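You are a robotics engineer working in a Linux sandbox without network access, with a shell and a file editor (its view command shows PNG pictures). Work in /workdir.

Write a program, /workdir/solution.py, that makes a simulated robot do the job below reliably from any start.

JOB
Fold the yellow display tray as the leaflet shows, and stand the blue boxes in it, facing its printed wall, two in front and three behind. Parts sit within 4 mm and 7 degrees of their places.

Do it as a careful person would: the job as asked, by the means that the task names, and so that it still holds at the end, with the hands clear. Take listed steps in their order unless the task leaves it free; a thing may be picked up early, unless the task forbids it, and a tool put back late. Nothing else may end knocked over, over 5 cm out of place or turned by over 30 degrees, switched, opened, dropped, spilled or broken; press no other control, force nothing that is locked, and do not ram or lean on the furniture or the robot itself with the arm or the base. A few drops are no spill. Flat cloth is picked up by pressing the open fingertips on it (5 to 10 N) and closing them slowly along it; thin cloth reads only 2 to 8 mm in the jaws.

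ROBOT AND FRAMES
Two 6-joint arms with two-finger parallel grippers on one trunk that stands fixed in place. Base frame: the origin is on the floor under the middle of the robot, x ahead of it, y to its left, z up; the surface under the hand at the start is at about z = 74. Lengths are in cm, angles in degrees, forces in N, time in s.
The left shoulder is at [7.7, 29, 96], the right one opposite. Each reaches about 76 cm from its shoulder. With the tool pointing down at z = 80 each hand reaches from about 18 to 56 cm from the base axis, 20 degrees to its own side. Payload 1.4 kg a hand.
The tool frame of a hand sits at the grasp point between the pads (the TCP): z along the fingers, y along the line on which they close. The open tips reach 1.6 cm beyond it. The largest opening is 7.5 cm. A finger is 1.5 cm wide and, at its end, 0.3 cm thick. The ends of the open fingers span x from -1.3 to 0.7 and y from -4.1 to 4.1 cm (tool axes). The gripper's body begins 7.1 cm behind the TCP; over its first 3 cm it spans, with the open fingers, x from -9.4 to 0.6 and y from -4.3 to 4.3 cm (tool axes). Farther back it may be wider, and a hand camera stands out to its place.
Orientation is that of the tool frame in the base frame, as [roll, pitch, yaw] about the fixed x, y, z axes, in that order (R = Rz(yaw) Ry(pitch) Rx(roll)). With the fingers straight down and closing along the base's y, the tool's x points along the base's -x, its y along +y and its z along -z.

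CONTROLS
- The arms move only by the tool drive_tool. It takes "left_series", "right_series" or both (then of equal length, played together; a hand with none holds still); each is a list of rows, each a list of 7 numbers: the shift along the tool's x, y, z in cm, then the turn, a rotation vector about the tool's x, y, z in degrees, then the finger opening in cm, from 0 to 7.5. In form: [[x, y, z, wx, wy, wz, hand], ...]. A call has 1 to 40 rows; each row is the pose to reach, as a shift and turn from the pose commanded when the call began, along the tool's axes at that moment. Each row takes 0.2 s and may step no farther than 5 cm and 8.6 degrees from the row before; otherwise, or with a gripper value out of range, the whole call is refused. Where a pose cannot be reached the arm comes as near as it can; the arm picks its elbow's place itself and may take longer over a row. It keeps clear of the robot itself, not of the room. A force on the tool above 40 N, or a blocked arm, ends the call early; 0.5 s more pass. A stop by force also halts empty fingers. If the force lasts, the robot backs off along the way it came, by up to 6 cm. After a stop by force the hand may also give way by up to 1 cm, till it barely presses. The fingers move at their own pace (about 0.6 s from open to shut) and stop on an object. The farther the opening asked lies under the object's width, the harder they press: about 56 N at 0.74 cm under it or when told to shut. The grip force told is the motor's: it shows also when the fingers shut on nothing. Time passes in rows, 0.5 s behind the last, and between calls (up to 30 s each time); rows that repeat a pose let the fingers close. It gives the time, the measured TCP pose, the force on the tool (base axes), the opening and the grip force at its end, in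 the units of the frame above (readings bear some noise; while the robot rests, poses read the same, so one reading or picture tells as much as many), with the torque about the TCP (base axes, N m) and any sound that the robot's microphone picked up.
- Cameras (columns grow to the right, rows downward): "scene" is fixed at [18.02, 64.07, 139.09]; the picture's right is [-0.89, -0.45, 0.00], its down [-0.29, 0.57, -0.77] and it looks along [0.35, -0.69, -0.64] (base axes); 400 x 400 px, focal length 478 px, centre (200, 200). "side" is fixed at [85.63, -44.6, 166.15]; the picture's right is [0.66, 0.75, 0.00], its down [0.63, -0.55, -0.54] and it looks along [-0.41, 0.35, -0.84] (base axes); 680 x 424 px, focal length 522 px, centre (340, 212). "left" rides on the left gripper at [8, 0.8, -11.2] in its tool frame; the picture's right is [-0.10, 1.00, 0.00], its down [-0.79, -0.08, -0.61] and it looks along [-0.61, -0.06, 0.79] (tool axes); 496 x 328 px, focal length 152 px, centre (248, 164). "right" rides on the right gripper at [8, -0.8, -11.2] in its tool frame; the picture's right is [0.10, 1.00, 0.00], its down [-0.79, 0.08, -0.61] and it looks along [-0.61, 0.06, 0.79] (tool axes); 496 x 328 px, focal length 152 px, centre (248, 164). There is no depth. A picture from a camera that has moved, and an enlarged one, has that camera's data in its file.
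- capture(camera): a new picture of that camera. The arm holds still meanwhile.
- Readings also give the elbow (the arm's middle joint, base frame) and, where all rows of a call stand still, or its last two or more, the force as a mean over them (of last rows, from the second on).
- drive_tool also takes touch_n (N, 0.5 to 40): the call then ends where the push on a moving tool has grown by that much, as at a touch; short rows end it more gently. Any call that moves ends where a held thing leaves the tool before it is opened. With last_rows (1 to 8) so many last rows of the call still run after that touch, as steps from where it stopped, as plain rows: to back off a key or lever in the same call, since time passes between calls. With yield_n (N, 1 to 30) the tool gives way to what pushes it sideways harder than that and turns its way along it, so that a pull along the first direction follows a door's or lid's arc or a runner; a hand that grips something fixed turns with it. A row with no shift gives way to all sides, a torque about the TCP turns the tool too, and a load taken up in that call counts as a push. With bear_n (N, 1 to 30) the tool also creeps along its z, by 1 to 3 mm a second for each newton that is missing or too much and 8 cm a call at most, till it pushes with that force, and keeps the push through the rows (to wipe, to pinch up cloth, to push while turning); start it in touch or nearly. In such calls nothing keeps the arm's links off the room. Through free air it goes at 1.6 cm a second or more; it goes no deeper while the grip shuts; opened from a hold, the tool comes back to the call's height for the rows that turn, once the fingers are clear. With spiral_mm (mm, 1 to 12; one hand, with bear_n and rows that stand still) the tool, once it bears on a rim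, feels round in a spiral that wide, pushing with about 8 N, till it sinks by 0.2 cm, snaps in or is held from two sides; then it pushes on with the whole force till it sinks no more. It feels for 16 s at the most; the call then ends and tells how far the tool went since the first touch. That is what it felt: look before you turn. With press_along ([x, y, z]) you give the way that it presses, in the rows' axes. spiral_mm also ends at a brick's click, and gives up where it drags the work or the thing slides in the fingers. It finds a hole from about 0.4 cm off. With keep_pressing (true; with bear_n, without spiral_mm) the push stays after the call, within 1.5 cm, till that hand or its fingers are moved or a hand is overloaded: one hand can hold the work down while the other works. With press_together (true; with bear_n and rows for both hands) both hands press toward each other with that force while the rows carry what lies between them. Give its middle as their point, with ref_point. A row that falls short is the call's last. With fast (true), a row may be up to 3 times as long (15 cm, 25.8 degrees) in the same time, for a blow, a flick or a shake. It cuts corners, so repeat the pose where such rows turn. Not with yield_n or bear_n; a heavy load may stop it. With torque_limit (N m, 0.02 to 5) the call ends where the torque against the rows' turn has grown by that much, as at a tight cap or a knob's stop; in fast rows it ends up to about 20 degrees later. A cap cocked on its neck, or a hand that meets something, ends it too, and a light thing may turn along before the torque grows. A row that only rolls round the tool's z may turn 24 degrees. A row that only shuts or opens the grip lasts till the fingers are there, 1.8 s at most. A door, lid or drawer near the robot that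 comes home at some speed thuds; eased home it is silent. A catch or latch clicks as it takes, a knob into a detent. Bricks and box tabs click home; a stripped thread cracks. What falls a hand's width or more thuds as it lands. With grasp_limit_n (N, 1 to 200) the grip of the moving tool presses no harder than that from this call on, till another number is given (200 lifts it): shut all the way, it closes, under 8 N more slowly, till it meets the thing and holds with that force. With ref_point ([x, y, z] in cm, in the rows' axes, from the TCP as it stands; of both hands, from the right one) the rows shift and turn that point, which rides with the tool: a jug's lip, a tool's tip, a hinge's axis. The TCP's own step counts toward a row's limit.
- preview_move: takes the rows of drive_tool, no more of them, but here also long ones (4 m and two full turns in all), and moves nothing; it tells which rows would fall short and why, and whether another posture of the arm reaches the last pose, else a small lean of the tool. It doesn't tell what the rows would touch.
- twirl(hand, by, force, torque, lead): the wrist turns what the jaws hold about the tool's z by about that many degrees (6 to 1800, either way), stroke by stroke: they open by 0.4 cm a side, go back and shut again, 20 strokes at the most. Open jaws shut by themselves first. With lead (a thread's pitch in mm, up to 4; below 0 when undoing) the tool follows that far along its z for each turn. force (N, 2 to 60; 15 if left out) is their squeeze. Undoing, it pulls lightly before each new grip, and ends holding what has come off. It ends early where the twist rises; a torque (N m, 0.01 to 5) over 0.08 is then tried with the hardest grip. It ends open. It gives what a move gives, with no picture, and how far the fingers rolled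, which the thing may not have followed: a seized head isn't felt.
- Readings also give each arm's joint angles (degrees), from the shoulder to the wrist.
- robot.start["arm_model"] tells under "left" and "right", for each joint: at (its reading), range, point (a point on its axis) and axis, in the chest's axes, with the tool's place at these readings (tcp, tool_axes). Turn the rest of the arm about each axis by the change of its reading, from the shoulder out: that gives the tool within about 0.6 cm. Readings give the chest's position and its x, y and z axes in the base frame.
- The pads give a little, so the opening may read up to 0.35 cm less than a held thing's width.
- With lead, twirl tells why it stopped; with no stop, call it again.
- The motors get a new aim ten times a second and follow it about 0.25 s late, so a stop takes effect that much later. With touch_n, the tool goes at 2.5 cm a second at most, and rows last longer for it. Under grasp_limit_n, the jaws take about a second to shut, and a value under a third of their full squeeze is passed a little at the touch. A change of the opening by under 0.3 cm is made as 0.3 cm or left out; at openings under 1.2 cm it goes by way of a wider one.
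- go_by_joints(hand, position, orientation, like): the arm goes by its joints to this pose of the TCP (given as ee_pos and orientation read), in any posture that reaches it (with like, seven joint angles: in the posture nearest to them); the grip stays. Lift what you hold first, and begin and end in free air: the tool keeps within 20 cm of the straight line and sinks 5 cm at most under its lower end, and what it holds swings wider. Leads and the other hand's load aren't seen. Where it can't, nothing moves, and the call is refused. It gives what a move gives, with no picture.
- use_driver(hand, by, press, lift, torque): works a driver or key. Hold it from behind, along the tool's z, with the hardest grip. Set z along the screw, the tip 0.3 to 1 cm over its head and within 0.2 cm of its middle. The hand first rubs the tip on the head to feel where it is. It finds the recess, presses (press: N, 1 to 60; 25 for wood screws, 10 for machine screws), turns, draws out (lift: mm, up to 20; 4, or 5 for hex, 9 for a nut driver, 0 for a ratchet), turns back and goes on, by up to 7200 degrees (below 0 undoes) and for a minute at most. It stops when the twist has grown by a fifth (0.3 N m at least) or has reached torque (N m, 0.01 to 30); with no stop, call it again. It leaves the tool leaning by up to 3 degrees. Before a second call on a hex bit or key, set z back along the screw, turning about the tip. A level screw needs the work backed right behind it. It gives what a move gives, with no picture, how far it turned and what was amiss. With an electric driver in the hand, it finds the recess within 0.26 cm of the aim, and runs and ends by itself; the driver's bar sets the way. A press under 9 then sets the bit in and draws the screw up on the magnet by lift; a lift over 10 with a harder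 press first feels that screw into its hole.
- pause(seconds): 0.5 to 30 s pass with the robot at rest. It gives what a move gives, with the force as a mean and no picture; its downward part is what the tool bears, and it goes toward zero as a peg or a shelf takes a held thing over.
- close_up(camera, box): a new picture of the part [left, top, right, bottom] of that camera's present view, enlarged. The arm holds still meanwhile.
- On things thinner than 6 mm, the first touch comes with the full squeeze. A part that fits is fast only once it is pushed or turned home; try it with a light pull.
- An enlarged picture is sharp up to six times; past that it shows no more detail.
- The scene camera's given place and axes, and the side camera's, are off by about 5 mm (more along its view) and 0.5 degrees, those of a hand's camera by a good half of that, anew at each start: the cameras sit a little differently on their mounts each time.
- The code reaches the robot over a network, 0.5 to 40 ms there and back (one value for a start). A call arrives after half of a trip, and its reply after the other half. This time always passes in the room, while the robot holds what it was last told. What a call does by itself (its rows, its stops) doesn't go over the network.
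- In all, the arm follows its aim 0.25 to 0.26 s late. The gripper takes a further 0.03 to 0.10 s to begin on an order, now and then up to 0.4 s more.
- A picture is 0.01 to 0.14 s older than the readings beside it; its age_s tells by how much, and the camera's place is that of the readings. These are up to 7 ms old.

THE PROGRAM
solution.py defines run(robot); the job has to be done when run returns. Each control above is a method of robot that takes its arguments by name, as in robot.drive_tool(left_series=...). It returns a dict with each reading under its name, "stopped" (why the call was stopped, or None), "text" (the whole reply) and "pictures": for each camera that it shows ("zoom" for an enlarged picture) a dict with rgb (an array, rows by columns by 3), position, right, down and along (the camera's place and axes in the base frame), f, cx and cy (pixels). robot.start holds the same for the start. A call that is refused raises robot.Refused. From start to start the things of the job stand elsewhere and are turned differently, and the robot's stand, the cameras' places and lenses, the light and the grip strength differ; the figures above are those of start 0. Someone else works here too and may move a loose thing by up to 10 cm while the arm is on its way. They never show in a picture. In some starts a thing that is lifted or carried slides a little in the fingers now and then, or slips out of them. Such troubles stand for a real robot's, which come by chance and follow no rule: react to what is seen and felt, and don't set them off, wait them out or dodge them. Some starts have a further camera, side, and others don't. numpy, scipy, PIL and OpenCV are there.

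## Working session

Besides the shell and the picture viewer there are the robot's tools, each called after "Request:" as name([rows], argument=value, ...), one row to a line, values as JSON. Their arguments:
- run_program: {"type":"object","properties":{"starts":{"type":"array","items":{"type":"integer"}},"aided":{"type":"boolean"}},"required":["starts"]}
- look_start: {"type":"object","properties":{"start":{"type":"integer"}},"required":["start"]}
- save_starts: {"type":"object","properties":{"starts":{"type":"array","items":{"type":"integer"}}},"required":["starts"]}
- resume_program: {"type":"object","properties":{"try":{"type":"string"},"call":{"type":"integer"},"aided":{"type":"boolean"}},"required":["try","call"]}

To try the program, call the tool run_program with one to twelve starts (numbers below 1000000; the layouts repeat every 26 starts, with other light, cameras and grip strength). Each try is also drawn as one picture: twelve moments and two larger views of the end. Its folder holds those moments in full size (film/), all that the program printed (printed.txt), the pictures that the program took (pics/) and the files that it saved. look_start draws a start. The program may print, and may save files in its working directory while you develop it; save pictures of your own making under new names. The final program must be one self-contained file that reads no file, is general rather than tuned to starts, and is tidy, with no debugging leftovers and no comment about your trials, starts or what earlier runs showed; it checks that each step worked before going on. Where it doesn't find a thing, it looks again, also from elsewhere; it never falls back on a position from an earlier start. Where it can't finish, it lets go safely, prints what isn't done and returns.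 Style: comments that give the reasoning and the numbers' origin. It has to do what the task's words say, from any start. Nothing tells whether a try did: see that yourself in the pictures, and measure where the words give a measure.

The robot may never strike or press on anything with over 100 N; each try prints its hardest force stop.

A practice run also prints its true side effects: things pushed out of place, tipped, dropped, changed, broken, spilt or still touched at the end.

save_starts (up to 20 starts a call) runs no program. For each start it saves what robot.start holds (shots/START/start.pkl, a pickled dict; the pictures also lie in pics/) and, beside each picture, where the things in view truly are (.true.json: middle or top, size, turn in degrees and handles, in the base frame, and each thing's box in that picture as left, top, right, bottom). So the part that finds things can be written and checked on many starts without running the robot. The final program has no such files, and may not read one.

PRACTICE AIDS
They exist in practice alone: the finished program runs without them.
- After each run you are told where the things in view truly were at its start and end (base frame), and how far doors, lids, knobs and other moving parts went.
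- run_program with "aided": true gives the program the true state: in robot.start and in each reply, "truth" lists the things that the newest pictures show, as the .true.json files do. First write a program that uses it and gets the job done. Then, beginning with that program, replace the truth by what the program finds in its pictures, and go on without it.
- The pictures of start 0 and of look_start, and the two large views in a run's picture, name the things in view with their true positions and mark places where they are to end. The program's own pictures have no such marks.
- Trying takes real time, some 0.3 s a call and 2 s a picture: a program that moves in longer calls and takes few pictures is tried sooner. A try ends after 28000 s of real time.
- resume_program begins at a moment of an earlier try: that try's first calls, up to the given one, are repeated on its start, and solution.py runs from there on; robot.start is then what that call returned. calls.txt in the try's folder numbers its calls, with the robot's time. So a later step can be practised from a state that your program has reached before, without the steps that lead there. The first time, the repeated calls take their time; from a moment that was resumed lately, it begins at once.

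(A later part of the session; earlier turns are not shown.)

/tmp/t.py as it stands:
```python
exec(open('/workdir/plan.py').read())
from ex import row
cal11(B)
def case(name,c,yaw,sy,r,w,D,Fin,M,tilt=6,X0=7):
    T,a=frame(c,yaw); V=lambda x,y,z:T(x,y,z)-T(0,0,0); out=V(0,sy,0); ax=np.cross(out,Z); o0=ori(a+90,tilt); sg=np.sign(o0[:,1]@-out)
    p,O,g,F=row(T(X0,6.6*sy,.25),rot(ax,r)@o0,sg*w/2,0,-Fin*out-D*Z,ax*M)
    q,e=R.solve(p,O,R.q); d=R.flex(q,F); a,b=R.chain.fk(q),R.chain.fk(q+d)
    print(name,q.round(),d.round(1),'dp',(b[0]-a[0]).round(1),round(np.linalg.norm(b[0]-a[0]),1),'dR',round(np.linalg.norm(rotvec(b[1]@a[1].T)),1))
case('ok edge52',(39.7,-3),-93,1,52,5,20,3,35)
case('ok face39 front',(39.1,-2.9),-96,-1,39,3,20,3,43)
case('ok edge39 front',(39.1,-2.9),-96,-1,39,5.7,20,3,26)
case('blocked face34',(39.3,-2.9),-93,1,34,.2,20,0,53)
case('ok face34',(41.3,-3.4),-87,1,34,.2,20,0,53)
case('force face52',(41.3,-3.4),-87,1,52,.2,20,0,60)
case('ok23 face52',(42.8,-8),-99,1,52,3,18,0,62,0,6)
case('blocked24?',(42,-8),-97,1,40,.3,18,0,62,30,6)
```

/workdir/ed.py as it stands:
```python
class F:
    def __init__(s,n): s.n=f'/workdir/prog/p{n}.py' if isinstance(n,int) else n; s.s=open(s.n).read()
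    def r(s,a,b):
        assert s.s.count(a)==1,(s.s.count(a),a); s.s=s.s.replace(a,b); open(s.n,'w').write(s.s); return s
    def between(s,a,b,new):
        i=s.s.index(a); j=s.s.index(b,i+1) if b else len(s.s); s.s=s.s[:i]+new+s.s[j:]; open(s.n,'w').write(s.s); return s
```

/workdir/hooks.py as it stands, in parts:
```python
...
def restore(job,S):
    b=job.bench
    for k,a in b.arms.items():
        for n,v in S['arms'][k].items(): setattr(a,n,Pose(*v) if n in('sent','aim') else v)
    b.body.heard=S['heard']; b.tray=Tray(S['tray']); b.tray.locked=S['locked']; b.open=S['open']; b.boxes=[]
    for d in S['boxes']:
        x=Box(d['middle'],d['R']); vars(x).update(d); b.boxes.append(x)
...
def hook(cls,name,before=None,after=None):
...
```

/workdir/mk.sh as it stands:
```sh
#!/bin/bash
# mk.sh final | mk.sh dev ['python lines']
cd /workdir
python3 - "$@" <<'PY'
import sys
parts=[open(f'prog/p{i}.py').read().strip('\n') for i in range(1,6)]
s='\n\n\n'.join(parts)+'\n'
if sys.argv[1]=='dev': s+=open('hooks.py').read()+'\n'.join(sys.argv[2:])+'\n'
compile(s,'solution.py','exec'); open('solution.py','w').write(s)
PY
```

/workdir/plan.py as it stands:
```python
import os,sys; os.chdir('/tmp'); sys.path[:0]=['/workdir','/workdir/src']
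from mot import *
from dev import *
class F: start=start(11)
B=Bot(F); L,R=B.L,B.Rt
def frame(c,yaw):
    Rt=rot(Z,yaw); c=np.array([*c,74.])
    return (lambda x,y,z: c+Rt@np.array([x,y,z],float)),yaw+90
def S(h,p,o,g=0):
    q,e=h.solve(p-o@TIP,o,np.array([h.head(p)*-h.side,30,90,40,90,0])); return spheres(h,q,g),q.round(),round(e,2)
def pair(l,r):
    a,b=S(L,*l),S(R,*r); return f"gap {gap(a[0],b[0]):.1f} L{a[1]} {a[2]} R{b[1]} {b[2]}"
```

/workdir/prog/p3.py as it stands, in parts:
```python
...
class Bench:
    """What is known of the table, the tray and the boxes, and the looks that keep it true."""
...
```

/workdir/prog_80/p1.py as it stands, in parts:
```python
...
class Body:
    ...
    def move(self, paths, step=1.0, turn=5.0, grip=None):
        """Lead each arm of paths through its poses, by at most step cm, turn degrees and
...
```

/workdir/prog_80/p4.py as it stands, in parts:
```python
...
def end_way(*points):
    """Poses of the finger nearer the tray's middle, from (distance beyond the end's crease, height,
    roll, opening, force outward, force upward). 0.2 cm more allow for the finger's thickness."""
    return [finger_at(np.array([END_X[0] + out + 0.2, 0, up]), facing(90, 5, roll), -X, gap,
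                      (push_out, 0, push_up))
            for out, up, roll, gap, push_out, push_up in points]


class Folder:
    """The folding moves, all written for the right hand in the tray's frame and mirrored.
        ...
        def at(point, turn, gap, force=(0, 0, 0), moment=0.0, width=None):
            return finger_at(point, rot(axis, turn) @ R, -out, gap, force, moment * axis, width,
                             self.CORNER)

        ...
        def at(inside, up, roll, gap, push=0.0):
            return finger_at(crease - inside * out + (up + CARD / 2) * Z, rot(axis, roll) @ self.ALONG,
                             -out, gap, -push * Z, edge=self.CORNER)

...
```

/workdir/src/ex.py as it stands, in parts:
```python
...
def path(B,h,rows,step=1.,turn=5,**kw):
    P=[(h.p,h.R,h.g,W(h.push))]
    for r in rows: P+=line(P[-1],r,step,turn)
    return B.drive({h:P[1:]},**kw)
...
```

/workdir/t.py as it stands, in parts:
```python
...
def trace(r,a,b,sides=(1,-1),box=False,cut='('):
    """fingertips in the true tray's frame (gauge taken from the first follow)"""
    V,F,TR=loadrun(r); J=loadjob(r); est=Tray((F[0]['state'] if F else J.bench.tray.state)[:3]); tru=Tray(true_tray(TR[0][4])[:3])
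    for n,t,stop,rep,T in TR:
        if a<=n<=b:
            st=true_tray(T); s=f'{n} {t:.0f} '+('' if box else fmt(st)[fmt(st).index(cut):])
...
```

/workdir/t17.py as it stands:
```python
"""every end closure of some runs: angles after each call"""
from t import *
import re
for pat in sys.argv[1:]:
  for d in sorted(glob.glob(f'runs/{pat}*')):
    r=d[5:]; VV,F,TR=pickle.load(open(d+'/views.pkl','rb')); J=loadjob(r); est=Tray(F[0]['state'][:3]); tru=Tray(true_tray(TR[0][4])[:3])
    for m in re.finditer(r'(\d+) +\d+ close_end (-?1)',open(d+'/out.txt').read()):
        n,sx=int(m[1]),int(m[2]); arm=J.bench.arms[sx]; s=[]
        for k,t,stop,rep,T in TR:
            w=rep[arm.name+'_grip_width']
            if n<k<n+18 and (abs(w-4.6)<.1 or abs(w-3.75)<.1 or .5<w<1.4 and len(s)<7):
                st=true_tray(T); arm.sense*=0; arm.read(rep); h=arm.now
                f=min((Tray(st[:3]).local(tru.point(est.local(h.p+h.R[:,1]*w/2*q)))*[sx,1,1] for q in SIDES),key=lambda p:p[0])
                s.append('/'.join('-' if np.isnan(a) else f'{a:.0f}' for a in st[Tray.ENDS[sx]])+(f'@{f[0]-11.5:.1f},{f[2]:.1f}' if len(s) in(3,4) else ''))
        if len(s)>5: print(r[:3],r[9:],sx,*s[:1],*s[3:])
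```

```bash
cd /workdir && cat prog/p4.py
```

```text
# ---------------------------------------------------------------- folding

def finger_at(point, R, side, gap, force=(0, 0, 0), moment=(0, 0, 0), width=None, edge=0.0):
    """The pose that puts one finger's end at a point and loads it there: the finger that lies
    toward side. width is the jaws' true opening where card holds them apart."""
    width = gap if width is None else width
    lever = np.sign(R[:, 1] @ side) * width / 2 * R[:, 1] + edge * R[:, 0]
    return Pose(point - lever, R, gap, np.r_[force, np.cross(lever, force) + moment])


def end_way(*points):
    """Poses of the finger nearer the tray's middle, from (distance beyond the end's crease, height,
    roll, opening, force outward, force upward). 0.2 cm more allow for the finger's thickness."""
    return [finger_at(np.array([END_X[0] + out + 0.2, 0, up]), facing(90, 5, roll), -X, gap,
                      (push_out, 0, push_up))
            for out, up, roll, gap, push_out, push_up in points]


class Folder:
    """The folding moves, all written for the right hand in the tray's frame and mirrored.

    A crease springs back to about 0.6 * (its largest angle - 15), so whatever has to stand by
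    itself is folded to 150 degrees or more first."""

    ACROSS = facing(90, 6)   # jaws along the tray; the slight tilt sets the pads' corners down
    ALONG = facing(180, 6)   # jaws across the tray
    CORNER = 0.45            # from the middle of a finger's end to that corner

    # Ways round an end wall, for end_way. Against the bent flap's edge, which rides up the finger,
    # then up and in along an arc so wide that the finger never drags toward the creases, and back:
    LIFT = [(12.5, 2.5, 35, 0, 0, 0), (12.5, 0.7, 35, 0, 0, 0), (9.3, 0.8, 38, 0, -0.5, 0),
            (7.2, 1.3, 38, 0, -2, 0.5), (6.5, 2.6, 38, 0, -1.5, 1.5), (6.4, 5, 38, 0, -1.5, 1.5),
            (5, 7, 38, 0, -1.5, 1), (2.6, 8.3, 38, 0, -1.5, 0), (-0.5, 8.7, 38, 0, -1.5, 0),
            (3.6, 7.6, 38, 0, 0, 0), (5.2, 6.2, 38, 4.6, 0, 0), (4.3, 5.5, 38, 4.6, 0, 0)]
    RAISE = [(2.4, 6.7, 38, 4.6, -1, 0), (1.1, 7, 38, 4.6, -1, 0), (0.2, 7.1, 38, 4.6, -1.5, 0)]
    # The uncreased top is stiffer than the inner wall's crease. It gives first to a finger that
    # starts close by and slides away from it:
    BREAK = [(-1, 7.1, 38, 4.6, -2, -1), (-2.3, 6.4, 35, 4.6, -2, -2)]
    # It then rolls the inner wall down, while the other finger comes to back the outer wall:
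    ROLL = [(-2.8, 5.6, 30, 4.6, -1.5, -2), (-3.2, 4.2, 18, 4.4, -1, -3), (-3.2, 2.2, 0, 3.7, 0, -2)]
    # An end that is curled already is raised by the other finger, and held so for the roll:
    AGAIN = [(1.5, 8.2, 38, 7.4, 0, 0), (-2, 8.1, 38, 7.4, 0, 0), (-4, 8.2, 38, 7.4, -1.5, 1),
             (-5.4, 7.9, 38, 6.8, -3, 0), (-3.4, 6.5, 40, 4.2, -3, 0), (-2.9, 5.2, 35, 3.4, -3, -2),
             (-3.2, 3.9, 18, 3.5, -2.5, -3), (-3.2, 2.2, 0, 3.5, 0, -2)]
    # The jaws shut low down and rise meanwhile, which keeps the tabs from jamming on the floor:
    SQUEEZE = ([(-2.4, 1.4, 0, 2.8, 0, -1)] * 2 + [(-1.9, 1.6, 2, 2.2, 0, 0)] * 2
               + [(-1.4, 1.9, 4, 1.6, 0, 0.5)] * 2 + [(-0.85, 2.3, 2, 0.9, 0, 1)] * 2
               + [(-0.55, 2.5, 0, 0.3, 0, 0)] * 4)

    def __init__(self, bench, porter):
        self.bench, self.porter, self.body, self.arms = bench, porter, bench.body, bench.arms
        self.jammed = False  # whether a long wall was last found too low to be gathered
        self.wrung = {sy: 0 for sy in SIDES}

    @property
    def tray(self):
        return self.bench.tray

    def move(self, sx, poses, **how):
        self.body.move({self.arms[sx]: [self.tray.pose(sx, pose) for pose in poses]}, **how)

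    def travel(self, sx, pose):
        """Go up from wherever the hand is, across above everything, and down to a pose."""
        arm, goal = self.arms[sx], self.tray.pose(sx, pose)
        if arm.aim.p[2] < TABLE_Z + 6.5:
            self.bench.rise(arm)
        self.body.travel({arm: goal.raised(max(0, OVER_BOXES - goal.p[2]))})
        if goal.p[2] < OVER_BOXES:
            self.body.move({arm: [goal]}, step=2.0)

    def reaches(self, sx, pose, room=5.0):
        return self.arms[sx].reaches(self.tray.pose(sx, pose), room=room)

    def lag(self, sx):
        """Where the fingertips are, from where they were sent, in the mirrored tray's frame."""
        arm = self.arms[sx]
        return (arm.now.p - arm.aim.p) @ self.tray.R * [sx, 1, 1]

    def finger(self, sx, side, edge=0.0):
        """Where the end of the finger that lies toward side is, in the mirrored tray's frame."""
        hand = self.arms[sx].now
        return max((self.tray.local(hand.p + hand.R @ [edge, s * hand.gap / 2, 0]) * [sx, 1, 1]
                    for s in SIDES), key=lambda end: end @ side)

    def look(self, sx, *change):
        """Look at the tray, and at whether a box has been put in the way. A panel's angle shows
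        only from beyond its edge, so the camera goes out over both corners of one end."""
        arm, bench, views = self.arms[sx], self.bench, []
        if arm.aim.p[2] < TABLE_Z + 6.5:
            bench.rise(arm)
        corners = [Pose(np.array([17.0, -1.5, 14.2]), facing(130, 22)),
                   Pose(np.array([15.2, 14.3, 14.3]), facing(175, 22, -15))]
        frame = self.tray if self.at_home(2) else Tray(HOME)
        for pose in sorted((frame.pose(sx, corner) for corner in corners),
                           key=lambda pose: -np.trace(pose.R.T @ arm.aim.R)):
            self.body.travel({arm: pose})
            views.append(self.body.look(arm))
        bench.see_tray(views, *change)
        if find_boxes(views, self.elbow_room(), self.tray, bench.boxes, 1):
            bench.count_boxes()

    def elbow_room(self):
        return footprint([self.tray.point(part) for part in ELBOW_ROOM])

    def at_home(self, slack=1.0):
        return (np.abs(self.tray.state[:3] - HOME) < slack * np.array([1.2, 2.0, 3.0])).all()

    def make_room(self):
        """See that the tray is at home, with no box in the hands' way."""
        for attempt in range(6):
            if self.at_home(1 if 0 < attempt < 3 else 2):
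                self.porter.clear(self.elbow_room())
                return
            self.slide_home()
        raise Trouble("the tray would not slide")

    def slide_home(self):
        """Both hands press on the card and draw it along: the pads grip it better than it grips
        the table. To turn it they have to be far apart, on the end walls where those lie flat."""
        start = self.tray.state
        stages = [Tray(np.r_[start[:3] + t * (HOME - start[:3]), start[3:]])
                  for t in np.linspace(0, 1, 9)]
        swept = footprint([part for stage in stages for part in stage.parts()])
        self.porter.clear(distance_map(swept) < 1.5)
        nears = (-4, -1, 2) if start[Tray.WALLS[-1]] < 5 else (-1, 2)
        paths = {}
        for sx, arm in self.arms.items():
            out = 14.0 if start[Tray.ENDS[sx][0]] < 10 else 7.0
            ways = ([stage.pose(sx, Pose(np.array([out, near, 0.3]), facing(90, tilt, 10)))
                     for stage, tilt in zip(stages, np.linspace(first, 5, 9))]
                    for near in nears for first in (5, 15, 25, 35, 45, -5, -15))
            way = next((way for way in ways if arm.reaches(way[0].raised(11), *way)), None)
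            if not way:
                raise Trouble("the tray is out of reach")
            run = way[-1].p - way[0].p
            drag = np.r_[3 * run / max(np.linalg.norm(run), 0.7) - 8 * Z, 0, 0, 0]
            paths[arm] = ([way[0].raised(11), way[0].raised(1.5), way[0],
                           way[0]._replace(load=drag * [0, 0, 1, 0, 0, 0])]
                          + [pose._replace(load=drag) for pose in way[1:]] + [way[-1]] * 2)
        low = [arm for arm in paths if arm.aim.p[2] < OVER_BOXES - 1]
        if low:
            self.bench.rise(*low)
        self.body.travel({arm: path[0] for arm, path in paths.items()})
        self.body.move({arm: path[1:2] for arm, path in paths.items()}, step=2.0)
        self.body.move({arm: path[2:] for arm, path in paths.items()}, step=0.7)
        self.bench.rise(*paths)
        self.look(1)

    def hold(self, sx, x, y, push=20, lean=15):
        """Pin the card to the table with shut fingers, unless they do so already."""
        arm = self.arms[sx]
        pose = Pose(np.array([x, y, 0.3]), facing(90, 5, lean))
        if arm.aim.load[2] < -10 and np.linalg.norm(arm.aim.p - self.tray.pose(sx, pose).p) < 1:
            return
        self.travel(sx, pose.raised(1.5))
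        self.move(sx, [pose, pose._replace(load=np.r_[-push * Z, 0, 0, 0])], step=0.7)

    def pinch_up(self, sx, crease, out, R, length, angle, roll, stiffness, grip=12):
        """Lift a panel that lies too low to get a finger under. One finger pins the card just
        inside the crease, the other is drawn against the panel's edge, and the hand rolls about
        the first. stiffness (N cm a radian) is the moment that the roll is given. Returns whether
        the panel stayed between the jaws."""
        arm, axis = self.arms[sx], np.cross(out, Z)
        pin, span = crease - 0.9 * out, length * cos(angle) + 0.9
        gap = min(7.4, span + 0.8)
        heel = 4.0 if angle < 4 else 0.0  # N on the outer finger, lest it ride over the edge

        def at(point, turn, gap, force=(0, 0, 0), moment=0.0, width=None):
            return finger_at(point, rot(axis, turn) @ R, -out, gap, force, moment * axis, width,
                             self.CORNER)

        def pinned():
            return self.finger(sx, -out, self.CORNER) * [1, 1, 0] + CARD * Z

        down = -(20 + heel) * Z
        self.travel(sx, at(pin + 1.5 * Z, -2, gap))
        self.move(sx, [at(pin, -2, gap), at(pin, -2, gap, down, -heel * gap)], step=0.8)
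        self.move(sx, [at(pin, -2, 0.0, down, -heel * span, span)] * 6, grip=grip)
        width = arm.width
        if width < span - 1.0:  # the finger missed the edge
            roll = 0
        else:
            while not self.reaches(sx, at(pin, roll, 0.0, width=width), 6) and roll > 10:
                roll -= 1
            self.move(sx, [at(pin, r, 0.0, (-3 * out - 20 * Z) * np.interp(angle + r, [30, 60], [1, 0.7]),
                              stiffness * np.radians(min(r + 2, 0.4 * (angle + r) + 7)), width)
                           for r in np.linspace(0, roll, 8)], turn=4.0)
        # Opening while rolling back, still pinning, lets the panel go without shoving the tray.
        width, pin = arm.width, pinned()
        gaps = np.linspace(width, min(7.4, max(width + 2.5, span - 0.5)), 6)
        self.move(sx, [at(pin, r, g, -8 * Z) for r, g in zip(np.linspace(roll, roll / 2, 6), gaps)][1:],
                  turn=7.0)
        pin = pinned()
        self.move(sx, [at(pin, roll / 2, gaps[-1]), at(pin + Z, roll / 2, gaps[-1]),
                       at(pin + 7 * Z, 0, gaps[-1])], step=2.0)
        return roll > 0 and width > 3.8

    def flap_height(self, sx):
        """How high the underside of an end flap's free edge is."""
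        return self.tray.end_parts(sx)[2][4:, 2].min()

    def bend_flap(self, sx):
        """Crease an end flap while the blank is flat, so that a finger can get under it later.
        Bent much past 55 degrees, its crease would grow too soft to break the top's."""
        inner = Tray.ENDS[sx][2]
        angle = max(0, self.tray.state[inner])
        crease = np.array([16.9, 0, CARD])
        held = self.pinch_up(sx, crease, X, self.ACROSS, 5.6, angle, 52 - 1.2 * angle, 35)
        self.look(sx, [inner], 22 if held else max(angle, 7))

    def raise_wall(self, sy):
        """Take a long wall one stage further, with the right hand while the left one holds."""
        wall = Tray.WALLS[sy]
        angle = max(0, self.tray.state[wall])
        # The fingers are wedges that widen away from the robot: the back wall must pass them.
        self.hold(-1, 8.3, -2.5 if sy > 0 else 1)
        if angle < 26 or self.jammed and angle < 45:
            self.jammed = False
            # Pressed down, the tips creep toward the robot, which is away from the back crease.
            crease = np.array([7, sy * WALL_Y + 0.5 * (sy > 0), CARD])
            roll, grip = (28, 15) if angle < 6 else (52, 12)  # an uncreased wall is stiffer
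            self.pinch_up(1, crease, sy * Y, self.ALONG, WALL, angle, roll, 55, grip)
            self.look(1, [wall], angle + 13)
        elif angle < 62 - 3 * self.wrung[sy]:  # a fingertip on a lower wall would slew the tray
            self.wring_wall(sy, angle)
            self.look(1, [wall], angle if self.jammed else 65)
        else:
            self.press_wall_over(sy, angle)
            ears = [Tray.EARS[sx, sy] for sx in SIDES]  # the end flaps push them out
            self.look(1, [wall] + ears, (88, -30, -30))

    def wring_wall(self, sy, angle):
        """Gather a half-raised wall upright between the jaws and roll it on, up to 140 degrees."""
        arm, out, crease = self.arms[1], sy * Y, np.array([7, sy * WALL_Y, CARD / 2])
        axis = np.cross(out, Z)
        gap, rise = min(7.4, WALL * cos(angle) + 2), 0.4 * WALL * (1 - sin(angle))

        def at(inside, up, roll, gap, push=0.0):
            return finger_at(crease - inside * out + (up + CARD / 2) * Z, rot(axis, roll) @ self.ALONG,
                             -out, gap, -push * Z, edge=self.CORNER)

        def astride(roll, height, share=1.0, gap=0.6):
            moment = share * 55 * np.radians(0.4 * (roll + 88) + 7) * axis
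            return finger_at(crease + height * rot(axis, roll) @ Z, rot(axis, roll) @ self.ALONG,
                             -out, gap, moment=moment, width=0, edge=self.CORNER)

        # The wall's edge sticks to the pad and lifts the hand, which must not hold it down.
        self.travel(1, at(0.9, 2, 0, gap))
        self.move(1, [at(0.9, 0, 0, gap), at(0.9, 0, 0, gap, 12)]
                  + [at(0.5, *stage) for stage in zip(
                      np.linspace(0, rise, 8), (4, 8, 10, 10, 10, 8, 6, 4),
                      np.linspace(gap - 1.5, 0.6, 8), (12, 10, 8, 6, 4, 2, 0, 0))]
                  + [at(0.5, rise, 4, 0.6)] * 2)
        self.jammed = arm.width > 1.5
        if self.jammed:
            self.move(1, [at(0.9, rise, 0, gap)] * 4 + [at(0.9, 7, 0, gap)])
            return
        self.wrung[sy] += 1
        height = np.clip(self.tray.local(arm.now.p)[2] - 0.5, 1.3, 2.5)
        roll = next((r for r in range(55, 20, -1) if self.reaches(1, astride(r, height))), 20)
        self.move(1, [astride(r, height) for r in np.linspace(4, roll, 9)], turn=6.0)
        self.move(1, [astride(roll + t * (-8 - roll), height, 1 - t) for t in np.linspace(0, 1, 9)]
                  + [astride(-8, height, 0, 2.5)] * 2 + [astride(-8, 7, 0, 2.5)], step=2.0, turn=8.0)

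    def press_wall_over(self, sy, angle):
        """Push a standing wall on to 150 degrees with a fingertip, so that it comes back upright.
        From 137 degrees on its ears bear on the end flaps, which takes some 20 N more."""
        out, crease, radius = sy * Y, np.array([6, sy * WALL_Y, CARD / 2]), 4.4
        last, lead = 150 if angle < 78 else 153, np.zeros(3)

        def at(turn, moment=0.0, shift=np.zeros(3)):
            along, push = out * cos(turn) + Z * sin(turn), Z * cos(turn) - out * sin(turn)
            force = moment / radius * (push - 0.3 * along)  # the downward part holds the tray
            return finger_at(crease + radius * along - CARD / 2 * push + shift, self.ALONG, out, 3.2,
                             force, edge=self.CORNER)

        self.travel(1, at(angle - 17, 0, 3 * Z))
        self.move(1, [at(angle - 17)])
        for turn in (95, 110, 122, 134, 142, 146, last):
            moment = 55 * np.radians(min(turn - angle, 0.4 * turn + 7))
            self.move(1, [at(turn, moment * np.interp(turn, [134, 148], [0.6, 1.6]), lead)])
            lead = lead - 0.7 * out * (out @ (self.lag(1) + lead))  # keeps the tip on its arc
        self.move(1, [at(turn, 0.67 * max(0, turn - 83)) for turn in np.linspace(last, 75, 8)[1:]]
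                  + [at(75, 0, 4 * Z)], step=1.5)

    def turn_ear(self, sx, sy):
        """Take an ear by its end from above and swing it to 162 degrees."""
        arm, ear = self.arms[sx], Tray.EARS[sx, sy]
        radius, height = (5.2, 2.4) if sy < 0 else (5.4, 2.7)
        crease = np.array([EAR_X, sy * WALL_Y, CARD / 2 + height])

        def at(turn, gap=0.0, bent=0.0, hand_turn=None):
            hand_turn = turn if hand_turn is None else hand_turn
            load = np.r_[0, 0, -1.0 * (gap == 0 and turn > 40), 0, 0, -sy * 8 * np.radians(bent)]
            return Pose(crease + radius * rot(Z, -sy * turn) @ X,
                        facing(90 + sy * (90 - hand_turn)), gap, load)

        # The swinging gripper overhangs the tray's middle, so the other hand holds far out.
        self.hold(-sx, 14.0 if self.tray.state[Tray.ENDS[-sx][0]] < 15 else 7.8, -0.6)
        angle = self.tray.state[ear]
        # One finger goes down behind the ear and sweeps it to where the wrist can turn.
        behind = crease + 4.8 * rot(Z, -sy * max(angle - 32, -58)) @ X
        for first in np.arange(max(0, angle), 88, 2):
            wide = finger_at(behind, at(first).R, sy * Y, 6.5)
            if self.reaches(sx, wide, 3):
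                break
        self.travel(sx, wide.raised(4))
        self.move(sx, [wide, at(max(angle, first - 10), 3, hand_turn=first)] + [at(first)] * 9, grip=15)
        # Once it is over the card, an ear hardly shows. If it is lost, the next try starts farther in.
        expected = 84
        for stage in (np.linspace(max(first, 15), 90, 6), (105, 120, 140, 162)):
            self.move(sx, [at(turn, bent=0.4 * turn + 9) for turn in stage])
            if not 0.1 < arm.width < 0.8:
                expected = min(first + 35, 65)
                break
        self.move(sx, [at(turn, bent=max(0, turn - 80)) for turn in np.linspace(stage[-1], 85, 7)]
                  + [at(83, 2.5)] * 3 + [at(83, 2.5).raised(6)])
        self.look(sx, [ear], expected)

    def break_top(self, sx):
        """Raise an end and crease its top. That works from 6.3 to 7.6 cm over the lowest crease,
        so the finger is steered to the middle of that span as it comes in."""
        crease, radius, lead = np.array([END_X[0], 0, CARD / 2]), 6.95, 0.0
        self.travel(sx, *end_way(self.LIFT[0]))
        self.move(sx, end_way(*self.LIFT))
        for pose in end_way(*self.RAISE):
            aim = pose.p + lead * (pose.p - crease) / radius
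            self.move(sx, [pose._replace(p=aim)])
            lead -= 0.7 * (np.linalg.norm((self.finger(sx, -X) - crease)[::2]) - radius)
        self.move(sx, [pose.raised(lead) for pose in end_way(*self.BREAK)])

    def roll_in(self, sx):
        """Raise an end, roll its inner wall over the ears and squeeze it against the outer one."""
        arm = self.arms[sx]
        if self.tray.state[Tray.ENDS[sx][1:]].sum() < 55:
            self.break_top(sx)
            self.move(sx, end_way(*self.ROLL))
        else:
            self.travel(sx, *end_way(self.AGAIN[0]))
            self.move(sx, end_way(*self.AGAIN))
        self.move(sx, end_way(*self.SQUEEZE))
        caught = 0.6 < arm.width < 1.3  # three layers of card and the play between them
        if caught:
            self.lever_home(sx)
        self.body.move({arm: [arm.now._replace(gap=arm.aim.gap)] * 2})  # unload before letting go
        height = self.tray.local(arm.now.p)[2]
        self.move(sx, end_way(*[(-2, height, 0, 3.5, 0, 0)] * 2, (-2, 12, 0, 3.5, 0, 0)))
        self.look(sx, Tray.ENDS[sx], (90, 75, 105) if caught else (50, 50, 55))

    def lever_home(self, sx):
        """Pinch the doubled wall just under its top and roll the hand inward. The outer finger
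        rocks on the wall's edge, so the inner one drives the inner wall down into its slots."""
        depth, thick, grip = 1.2, 0.9, 28

        def at(roll, gap=0.0, push=0.0, up=0.0):
            tip = np.array([END_X[0] - 0.8, 0, WALL - depth - thick * sin(roll) + up])
            return finger_at(tip, facing(90, 5, -roll), -X, gap, -push * Z, -grip * depth * bool(roll) * Y,
                             gap or thick + depth * sin(roll))

        self.move(sx, [at(0, 1.6, up=-1.6)] * 2 + [at(0, 1.6)] * 2)
        self.move(sx, [at(0, 1.6, up=-self.lag(sx)[2])])
        self.move(sx, [at(0)] * 5, grip=grip)
        for roll in (5, 10, 15, 20, 25):
            self.move(sx, [at(roll, push=min(18, 5 + roll))], turn=3.0)
            if self.clicks() >= 2:
                break

    def close_end(self, sx):
        """Raise an end wall, roll its inner wall over the ears and press the tabs home."""
        end, ears = Tray.ENDS[sx], [Tray.EARS[sx, sy] for sy in SIDES]
        for sy in SIDES:
            if self.tray.state[Tray.EARS[sx, sy]] < 70 and self.tray.state[end[0]] < 15:
                self.turn_ear(sx, sy)
        self.hold(-sx, 5.9, -0.6, 14, 21)
        if self.tray.state[end[0]] < 80:
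            self.roll_in(sx)
        if self.tray.state[end[0]] < 15:  # ears that stand out over it wedge an end wall down
            self.tray.state[ears] = np.minimum(self.tray.state[ears], 65)
        elif self.tray.state[end[0]] >= 80:
            if self.press_home(sx):
                held = end + ears + list(Tray.WALLS.values()) * int(self.tray.locked.any())
                self.tray.state[held], self.tray.locked[held] = 89.2, True  # the walls lean a little
            self.look(sx)

    def press_home(self, sx):
        """Press on an end wall's top, a little harder each time, to seat its tabs. The fingers'
        ends lie across the wall, which is the way that they slip off least."""
        arm = self.arms[sx]
        top = Pose(np.array([END_X[0] - 0.35, 0, 5.5]), facing(180), 1.5)
        self.travel(sx, top.raised(4))
        self.move(sx, [top.raised(0.8)])
        lead = np.zeros(3)
        for push in (4, 9, 14, 18, 21, 24, 27, 29):
            lead = (lead - 0.7 * (self.lag(sx) + lead)) * [1, 1, 0]
            self.move(sx, [top._replace(p=top.p + lead, load=np.r_[-push * Z, 0, 0, 0])], step=0.4)
            if self.lag(sx)[2] < -0.8 or push >= 24 and self.clicks() >= 2:
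                break
        self.bench.rise(arm)
        return self.clicks() >= 2

    def clicks(self):
        """The tabs that have clicked since the last end was locked; an end has two."""
        locked = sum(self.tray.locked[Tray.ENDS[sx][0]] for sx in SIDES)
        return self.body.heard.count("click") - 2 * locked
```

```bash
cd /workdir && export OMP_NUM_THREADS=1 OPENBLAS_NUM_THREADS=1 && python3 t17.py 080 | cut -c1-220; grep -n -A14 "close_end" runs/080_start17/out.txt | cut -c1-150 | head -40
```

```text
080 15 1 42/3/23 79/4/23@0.8,7.2 91/19/40@-1.4,6.5 88/90/47 90/71/109
080 15 -1 45/3/17 82/3/17@0.7,7.0 91/29/30@-1.2,6.5 88/98/39 90/72/108
080 17 1 43/4/24 80/4/23@0.7,7.2 90/23/42@-1.6,6.5 88/96/45 89/74/97
080 17 1 90/71/109 90/71/102@-1.2,4.0 90/70/102@-1.3,3.8 90/69/111
080 17 -1 44/3/18 81/3/18@0.8,7.1 90/23/32@-1.1,6.6 88/98/39
080 19 1 45/2/24 83/2/24@0.4,7.3 91/23/44@-1.7,6.5 89/92/45
080 19 -1 48/2/24 86/2/24@0.1,7.1 91/31/42@-1.7,6.4 88/94/44 90/73/107
080 20 1 46/2/26 84/2/26@0.1,7.2 91/30/45@-1.9,6.5 90/90/49 90/72/109
080 20 -1 48/3/25 85/3/25@-0.0,7.2 90/27/44@-2.0,6.6 90/72/108 90/76/104
080 21 1 46/2/25 85/2/25@0.1,7.1 91/31/43@-1.8,6.4 90/70/110 90/69/111
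080 21 -1 46/2/24 84/2/24@0.3,7.1 91/26/43@-1.5,6.4 88/94/46 90/72/108
080 22 1 46/2/24 83/2/23@0.3,7.2 90/24/43@-1.8,6.4 88/91/45 90/70/110
080 22 -1 46/2/24 85/2/24@0.3,7.2 91/29/43@-1.5,6.5 90/73/107 90/76/105
40: 304   605 close_end 1
41- 324   648    v64 see  (36.0 -0.9 -95.6) W 90 90 E 84 84 85 84 R 89 42 47 L 0 0 19 | d [-0.9 -0.1 -0.6]
42- 324   648        true (36.9 -0.8 -95.0) W 87 86 E 90 90 84 83 R - - 108 L 1 0 15
43- 324   648 press_home 1
44- 341   671    v66 see  (36.0 -0.9 -95.9) W 90 90 E 84 84 85 84 R 50 53 47 L 0 0 19 | d [-0.9 -0.1 -0.9]
45- 341   671        true (36.9 -0.8 -95.0) W 87 87 E - - 84 83 R 51 47 63 L 1 0 15
46: 341   671 close_end 1
47- 359   706    v68 see  (35.9 -1.0 -96.4) W 90 90 E 84 84 85 84 R 52 79 29 L 0 0 19 | d [-0.9 -0.2 -0.4]
48- 359   706        true (36.8 -0.8 -96.0) W 87 86 E - 85 84 83 R - 49 65 L 1 0 15
49: 359   706 close_end 1
50- 368   728    heard click, click
51- 374   738    v70 see  (35.8 -1.0 -96.4) W 90 90 E 84 84 85 84 R 91 75 105 L 0 0 19 | d [-1.  -0.1 -0.4]
52- 374   738 press_home 1
53: 389   758 close_end -1
54- 409   799    v74 see  (36.0 -1.6 -97.7) W 90 90 E 89 89 85 84 R 89 89 89 L 49 45 48 | d [-0.9 -0.1 -0.7]
55- 409   799 carry [53.5 35.3 4.1 y-89 r3.5]
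56: 429   834 close_end -1
57- 440   858    heard click, click
58- 446   868    v79 see  (35.9 -1.5 -97.5) W 90 90 E 89 89 85 84 R 89 89 89 L 91 75 105 | d [-0.9  0.  -0.5]
59- 446   868 press_home -1
60- 466   897 carry [59.8 -21.2 4.1 y-92 r1.7]
61- 466   897 carry [59.8 -21.2 4.1 y-92 r1.7]
62- 481   920 carry [53.0 -23.3 4.1 y-171 r3.7]
63- 499   951    settle r 0.08 5 -> [ 0.23 -0.08  0.18]
64- 503   958    v89 measure True [6.82 2.89] -1.3 r5.3 true [6.85 2.81] -0.1
65- 503   958 carry [37.7 -8.6 4.3 y-99 r5.3]
66- 505   962    v90 measure True [6.73 2.95] -1.1 r5.6 true [6.85 2.81] -0.0
67- 513   972    settle r 0.08 0 -> [-0.07 -0.04  0.05]
68- 517   980    v92 measure True [6.55 2.99] -0.3 r6.6 true [6.63 2.91] 1.1
69- 517   980 carry [52.8 -33.7 4.1 y176 r5.3]
70- 526   998    v94 held right w3.6 t15 [0.6 0.  0. ] err [-0.58  0.25  0.08] true tilt 0
```

```bash
cd /workdir && export OMP_NUM_THREADS=1 OPENBLAS_NUM_THREADS=1 && python3 - <<'E'
from t import *
trace('080_start17',311,322,(1,),cut='E')
trace('080_start17',346,357,(1,),cut='E')
trace('080_start17',396,406,(-1,),cut='E')
E
grep -n -A8 "close_end 1" runs/080_start19/out.txt | cut -c1-130 | head -9
```

```text
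311 622 E - - 84 83 R -0 0 20 L 0 0 15 | [23.9  0.1  2.3] w0.00 F[ 0 -1  3] 
312 630 E 84 84 84 83 R 43 4 24 L 0 - - | [18.2 -0.3  3.8] w4.59 F[ 0 -1  3] 
313 631 E 86 86 84 83 R 61 4 23 L 0 - - | [16.3 -0.2  5. ] w4.59 F[ 0 -2 -4] 
314 632 E 88 87 84 83 R 72 4 23 L 0 - - | [15.  -0.2  5.6] w4.59 F[ 0 -2 -2] 
315 633 E 89 88 84 83 R 80 4 23 L 0 - - | [14.  -0.2  5.8] w4.59 F[ 0 -3 -2] 
316 634 E 90 90 84 83 R 90 23 42 L 0 - - | [11.7 -0.2  5.2] w4.59 F[-5 -6  5] 
317 636 E 89 89 84 83 R 88 96 45 L 0 - - | [9.9 0.  2.3] w3.70 F[-4  0  3] 
318 639 E 90 90 84 83 R 89 74 97 L 1 - - | [10.8  0.   2.4] w1.38 F[-2 -1 -2] 
319 640 E 90 90 84 83 R 90 70 109 L 1 - - | [10.9  0.2  2. ] w0.95 F[2 1 1] 
320 643 E 90 - 84 83 R 90 70 108 L 1 0 - | [11.9  0.1 12. ] w3.54 F[ 0  0 -1] 
321 646 E 90 - 84 83 R 90 70 - L 1 0 15 | [17.5 -1.6 14.2] w0.00 F[2 1 0] 
346 685 E 90 90 84 83 R 90 70 108 L 1 - - | [11.4  0.4  4.1] w1.59 F[ 0  0 -2] 
347 686 E 89 89 84 83 R 88 70 89 L 1 - - | [11.   0.5  4.3] w1.59 F[0 1 0] 
348 688 E 90 90 84 83 R 90 71 101 L 1 - - | [10.8  0.3  4.3] w1.00 F[ 0 -1  1] 
349 689 E 90 90 84 83 R 90 71 101 L 1 - - | [10.9  0.2  4.1] w1.08 F[-2 -3 11] 
350 691 E 90 90 84 83 R 90 71 102 L 1 - - | [10.8  0.3  4. ] w1.16 F[-2 -3 14] 
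351 692 E 92 91 84 83 R 90 70 102 L 1 - - | [10.9  0.2  4. ] w1.27 F[-2 -4 17] 
352 694 E 92 92 84 83 R 90 70 103 L 1 - - | [10.8  0.3  3.9] w1.40 F[-2 -3 18] 
353 695 E 91 91 84 83 R 90 69 105 L 1 - - | [10.9  0.3  3.9] w1.43 F[-2 -4 18] 
354 698 E 90 90 84 83 R 90 69 111 L 1 - - | [11.2  0.3  4.3] w1.27 F[-4 -4  3] 
355 701 E 85 - 84 83 R 52 49 65 L 1 0 - | [11.4  0.4 12. ] w3.48 F[-1  0 -3] 
356 704 E - - 84 83 R 52 49 65 L 1 0 15 | [17.3 -1.1 14.2] w0.00 F[3 1 0] 
396 772 E 90 90 - - R 89 88 91 L 1 0 15 | [-24.   -0.    2.4] w0.00 F[2 0 1] 
397 780 E 90 90 85 - R 89 88 91 L 44 3 18 | [-18.5  -0.4   4.1] w4.64 F[0 2 2] 
398 782 E 90 90 87 87 R 89 88 91 L 62 3 18 | [-16.4  -0.5   5.1] w4.62 F[ 4  3 -2] 
399 782 E 90 90 88 88 R 89 88 91 L 72 3 18 | [-15.2  -0.5   5.5] w4.62 F[ 2  2 -2] 
400 783 E 90 90 89 89 R 89 88 91 L 81 3 18 | [-14.2  -0.5   5.7] w4.62 F[ 5  4 -2] 
401 784 E 90 90 90 90 R 89 88 91 L 90 23 32 | [-12.3  -0.6   5.3] w4.62 F[-3  8  4] 
402 787 E 90 90 90 90 R 89 88 91 L 88 98 39 | [-10.   -0.2   2.7] w3.75 F[-3  1  3] 
403 790 E 90 90 90 90 R 89 88 91 L 89 87 78 | [-10.5  -0.2   2.3] w1.84 F[-4  2 -2] 
404 791 E 90 90 90 90 R 89 88 91 L 89 86 79 | [-10.6  -0.1   2. ] w1.81 F[ 3 -1 -1] 
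405 794 E 90 90 86 - R 89 88 91 L - 52 42 | [-11.9  -0.4  12. ] w3.51 F[-1  0 -1] 
406 796 E 90 90 - - R 89 88 91 L 50 52 42 | [-17.6  -1.9  14.2] w0.00 F[ 3 -2  0] 
46: 361   707 close_end 1
47- 381   749    v77 see  (36.2 -1.5 -94.5) W 90 87 E 83 84 85 84 R 49 43 49 L 0 0 21 | d [-0.5 -0.1  0.5]
48: 381   749 close_end 1
49- 390   772    heard click, click
50- 396   781    v79 see  (36.1 -1.6 -95.3) W 90 87 E 83 84 85 84 R 91 75 105 L 0 0 21 | d [-0.5 -0.2 -0.3]
51- 396   781 press_home 1
52- 411   801 close_end -1
53- 429   838    heard click, click
54- 435   848    v83 see  (36.1 -1.4 -95.1) W 90 87 E 89 89 85 84 R 89 89 89 L 91 75 105 | d [-0.4  0.1 -0.1]
```

```bash
cd /workdir && cat stop.py; python3 - <<'E'
import sys; sys.path.insert(0,'/workdir')
from ed import F
F(4).r('''               + [(-0.55, 2.5, 0, 0.3, 0, 0)] * 4)
''','''               + [(-0.55, 2.5, 0, 0.3, 0, 0)] * 4)
    # If they jam all the same, a roll of the shut jaws lifts the inner wall against the outer one:
    UNJAM = [(-1, 2.6, 12, 0.3, 0, 1)] * 4 + [(-0.55, 2.5, 0, 0.3, 0, 0)] * 3
''')
F(4).r('''        self.move(sx, end_way(*self.SQUEEZE))
''','''        self.move(sx, end_way(*self.SQUEEZE))
        if arm.width > 1.2:
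            self.move(sx, end_way(*self.UNJAM))
''')
F(4).r('''        for roll in (5, 10, 15, 20, 25):
            self.move(sx, [at(roll, push=min(18, 5 + roll))], turn=3.0)
''','''        # Easing off in between lets tabs that bear on the floor slip on to their slots.
        for roll, push in ((5, 10), (10, 15), (15, 18), (20, 18), (25, 18), (20, 0), (25, 18)):
            self.move(sx, [at(roll, push=push)], turn=3.0)
''')
E
cat > stop2.py <<'E'
def _stop(J):
    def f(*a): raise RuntimeError('dev stop')
    hook(Folder,'roll_in',after=f)
EXTRA.append(_stop)
E
./mk.sh dev 'RESUME=[("080_start17",304),("080_start17",341),("080_start17",389),("080_start19",361)]' "$(cat stop2.py)"; grep -E "^ *(304|341|389) " runs/080_start17/calls.txt | cut -c1-40; grep -E "^ *361 " runs/080_start19/calls.txt | cut -c1-40
```

```text
def _stop(*a): raise RuntimeError('dev: stop')
EXTRA.append(lambda J:hook(Job,'fill_next',_stop))
304 605.1 s capture
341 670.6 s capture
389 757.9 s capture
361 706.8 s capture
```

Request:
resume_program(try="080_start17", call=389, aided=true)

```text
start 17: the program ran to its end; ended at 965 s after 92 calls; force stops 0; side effects: none; picture: runs/081_start17/film.png
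truly, at the start (base frame, cm): yellow display tray middle [45.9, 6.9, 74.1], turned -67.0 degrees; cistern block box middle [40.2, 36.2, 78.1], turned -86.0 degrees; cistern block box middle [54.0, 35.4, 78.1], turned -88.0 degrees; cistern block box middle [37.8, -24.0, 78.1], turned -91.0 degrees; cistern block box middle [45.8, -25.5, 78.1], turned -101.0 degrees; cistern block box middle [60.9, -20.9, 78.1], turned -93.0 degrees; yellow display tray left front ear middle [31.7, 16.2, 74.1], turned to 0.0 degrees (shut 90.0, open 0.0); yellow display tray left wall top middle [39.3, 22.6, 74.1], turned to 0.0 degrees (shut 90.0, open 0.0); yellow display tray left outer wall middle [40.4, 19.8, 74.1], turned to 0.0 degrees (shut 90.0, open 0.0); yellow display tray left inner wall middle [38.1, 25.3, 74.1], turned to 0.0 degrees (shut 90.0, open 0.0); yellow display tray left back ear middle [49.1, 23.6, 74.1], turned to 0.0 degrees (shut 90.0, open 0.0); yellow display tray front wall middle [37.1, 3.2, 74.1], turned to 0.0 degrees (shut 90.0, open 0.0); yellow display tray back wall middle [54.7, 10.6, 74.1], turned to 0.0 degrees (shut 90.0, open 0.0); yellow display tray right front ear middle [42.7, -9.7, 74.1], turned to 0.0 degrees (shut 90.0, open 0.0); yellow display tray right outer wall middle [51.3, -6.0, 74.1], turned to 0.0 degrees (shut 90.0, open 0.0); yellow display tray right wall top middle [52.5, -8.7, 74.1], turned to 0.0 degrees (shut 90.0, open 0.0)
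truly, at the end (base frame, cm): yellow display tray middle [36.8, -0.9, 74.1], turned -96.0 degrees; cistern block box middle [29.4, 35.4, 78.1], turned 14.0 degrees; cistern block box middle [54.0, 35.4, 78.1], turned -88.0 degrees; cistern block box middle [38.0, -43.9, 78.1], turned 156.0 degrees; cistern block box middle [54.1, -33.4, 78.1], turned 176.0 degrees; cistern block box middle [60.9, -20.9, 78.1], turned -93.0 degrees; yellow display tray left inner wall middle [38.8, 18.8, 74.9], turned to 14.6 degrees (shut 90.0, open 0.0); yellow display tray right wall top middle [35.6, -11.9, 79.5], turned to 88.4 degrees (shut 90.0, open 0.0); yellow display tray left wall top middle [38.5, 16.0, 74.2], turned to 0.4 degrees (shut 90.0, open 0.0); yellow display tray right outer wall middle [35.6, -12.2, 76.8], turned to 89.4 degrees (shut 90.0, open 0.0); yellow display tray right front ear middle [31.8, -11.5, 76.8], turned to 89.6 degrees (shut 90.0, open 0.0); yellow display tray right inner wall middle [35.7, -11.5, 76.9], turned to 90.9 degrees (shut 90.0, open 0.0); yellow display tray right back ear middle [39.5, -12.3, 76.8], turned to 89.6 degrees (shut 90.0, open 0.0); yellow display tray left front ear middle [34.0, 10.7, 76.8], turned to 84.1 degrees (shut 90.0, open 0.0); yellow display tray left outer wall middle [38.2, 13.0, 74.2], turned to 0.6 degrees (shut 90.0, open 0.0); yellow display tray left back ear middle [41.8, 10.0, 76.8], turned to 82.5 degrees (shut 90.0, open 0.0)
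truly, parts that move: yellow display tray left front ear turns from 90 (shut) to 0 (open) degrees: 0 at the start, -76.8 to 162.3 on the way, 84.1 at the end; yellow display tray left wall top turns from 90 (shut) to 0 (open) degrees: 0 at the start, 0 to 0.4 on the way, 0.4 at the end; yellow display tray left outer wall turns from 90 (shut) to 0 (open) degrees: 0 at the start, 0 to 1.3 on the way, 0.6 at the end; yellow display tray left inner wall turns from 90 (shut) to 0 (open) degrees: 0 at the start, 0 to 14.6 on the way, 14.6 at the end; yellow display tray left back ear turns from 90 (shut) to 0 (open) degrees: 0 at the start, -67.2 to 156.2 on the way, 82.5 at the end; yellow display tray front wall turns from 90 (shut) to 0 (open) degrees: 0 at the start, 0 to 160.6 on the way, 88.2 at the end; yellow display tray back wall turns from 90 (shut) to 0 (open) degrees: 0 at the start, 0 to 159.3 on the way, 88.2 at the end; yellow display tray right front ear turns from 90 (shut) to 0 (open) degrees: 0 at the start, -76.8 to 161.9 on the way, 89.6 at the end
Not done: creasing an end flap and all after it: it did not hold
```

```bash
cd /workdir && python3 - <<'E'
import sys; sys.path.insert(0,'/workdir')
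from ed import F
F('hooks.py').r('''restore(job,S); Bench.survey=lambda self:None''','''restore(job,S); Bench.survey=lambda self:None
            if S['tray'][4]>20: Folder.flap_height=lambda self,sx:9''')
E
./mk.sh dev 'RESUME=[("080_start17",304),("080_start17",341),("080_start17",389),("080_start19",361)]' "$(cat stop2.py)"
```

```text
(no output)
```

Request:
resume_program(try="080_start17", call=389, aided=true)

```text
start 17: the program ran to its end; ended at 807 s after 25 calls; force stops 0; side effects: offer tray is still touched; picture: runs/082_start17/film.png
truly, at the start (base frame, cm): yellow display tray middle [45.9, 6.9, 74.1], turned -67.0 degrees; cistern block box middle [40.2, 36.2, 78.1], turned -86.0 degrees; cistern block box middle [54.0, 35.4, 78.1], turned -88.0 degrees; cistern block box middle [37.8, -24.0, 78.1], turned -91.0 degrees; cistern block box middle [45.8, -25.5, 78.1], turned -101.0 degrees; cistern block box middle [60.9, -20.9, 78.1], turned -93.0 degrees; yellow display tray left front ear middle [31.7, 16.2, 74.1], turned to 0.0 degrees (shut 90.0, open 0.0); yellow display tray left wall top middle [39.3, 22.6, 74.1], turned to 0.0 degrees (shut 90.0, open 0.0); yellow display tray left outer wall middle [40.4, 19.8, 74.1], turned to 0.0 degrees (shut 90.0, open 0.0); yellow display tray left inner wall middle [38.1, 25.3, 74.1], turned to 0.0 degrees (shut 90.0, open 0.0); yellow display tray left back ear middle [49.1, 23.6, 74.1], turned to 0.0 degrees (shut 90.0, open 0.0); yellow display tray front wall middle [37.1, 3.2, 74.1], turned to 0.0 degrees (shut 90.0, open 0.0); yellow display tray back wall middle [54.7, 10.6, 74.1], turned to 0.0 degrees (shut 90.0, open 0.0); yellow display tray right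 front ear middle [42.7, -9.7, 74.1], turned to 0.0 degrees (shut 90.0, open 0.0); yellow display tray right outer wall middle [51.3, -6.0, 74.1], turned to 0.0 degrees (shut 90.0, open 0.0); yellow display tray right wall top middle [52.5, -8.7, 74.1], turned to 0.0 degrees (shut 90.0, open 0.0)
truly, at the end (base frame, cm): yellow display tray middle [36.8, -1.1, 74.1], turned -96.0 degrees; cistern block box middle [29.4, 35.4, 78.1], turned 14.0 degrees; cistern block box middle [54.0, 35.4, 78.1], turned -88.0 degrees; cistern block box middle [38.0, -43.9, 78.1], turned 156.0 degrees; cistern block box middle [54.1, -33.4, 78.1], turned 176.0 degrees; cistern block box middle [60.9, -20.9, 78.1], turned -93.0 degrees; yellow display tray right inner wall middle [35.7, -11.7, 76.9], turned to 90.8 degrees (shut 90.0, open 0.0); yellow display tray right outer wall middle [35.6, -12.4, 76.8], turned to 89.5 degrees (shut 90.0, open 0.0); yellow display tray right front ear middle [31.8, -11.7, 76.7], turned to 89.6 degrees (shut 90.0, open 0.0); yellow display tray right wall top middle [35.7, -12.1, 79.5], turned to 88.4 degrees (shut 90.0, open 0.0); yellow display tray front wall middle [29.9, -0.4, 76.8], turned to 89.2 degrees (shut 90.0, open 0.0); yellow display tray back wall middle [43.7, -1.9, 76.8], turned to 89.3 degrees (shut 90.0, open 0.0); yellow display tray left back ear middle [41.8, 9.4, 76.7], turned to 89.6 degrees (shut 90.0, open 0.0); yellow display tray left inner wall middle [38.0, 9.4, 77.0], turned to 99.1 degrees (shut 90.0, open 0.0); yellow display tray left wall top middle [38.0, 9.8, 79.5], turned to 80.0 degrees (shut 90.0, open 0.0); yellow display tray left front ear middle [34.2, 10.2, 76.7], turned to 89.6 degrees (shut 90.0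, open 0.0)
truly, parts that move: yellow display tray left front ear turns from 90 (shut) to 0 (open) degrees: 0 at the start, 0 to 90.1 on the way, 89.6 at the end; yellow display tray left wall top turns from 90 (shut) to 0 (open) degrees: 0 at the start, 0 to 98.3 on the way, 80 at the end; yellow display tray left outer wall turns from 90 (shut) to 0 (open) degrees: 0 at the start, 0 to 90.6 on the way, 89.5 at the end; yellow display tray left inner wall turns from 90 (shut) to 0 (open) degrees: 0 at the start, 0 to 108.1 on the way, 99.1 at the end; yellow display tray left back ear turns from 90 (shut) to 0 (open) degrees: 0 at the start, 0 to 90.1 on the way, 89.6 at the end; yellow display tray front wall turns from 90 (shut) to 0 (open) degrees: 0 at the start, 0 to 89.2 on the way, 89.2 at the end; yellow display tray back wall turns from 90 (shut) to 0 (open) degrees: 0 at the start, 0 to 89.3 on the way, 89.3 at the end; yellow display tray right front ear turns from 90 (shut) to 0 (open) degrees: 0 at the start, 0 to 89.6 on the way, 89.6 at the end
```

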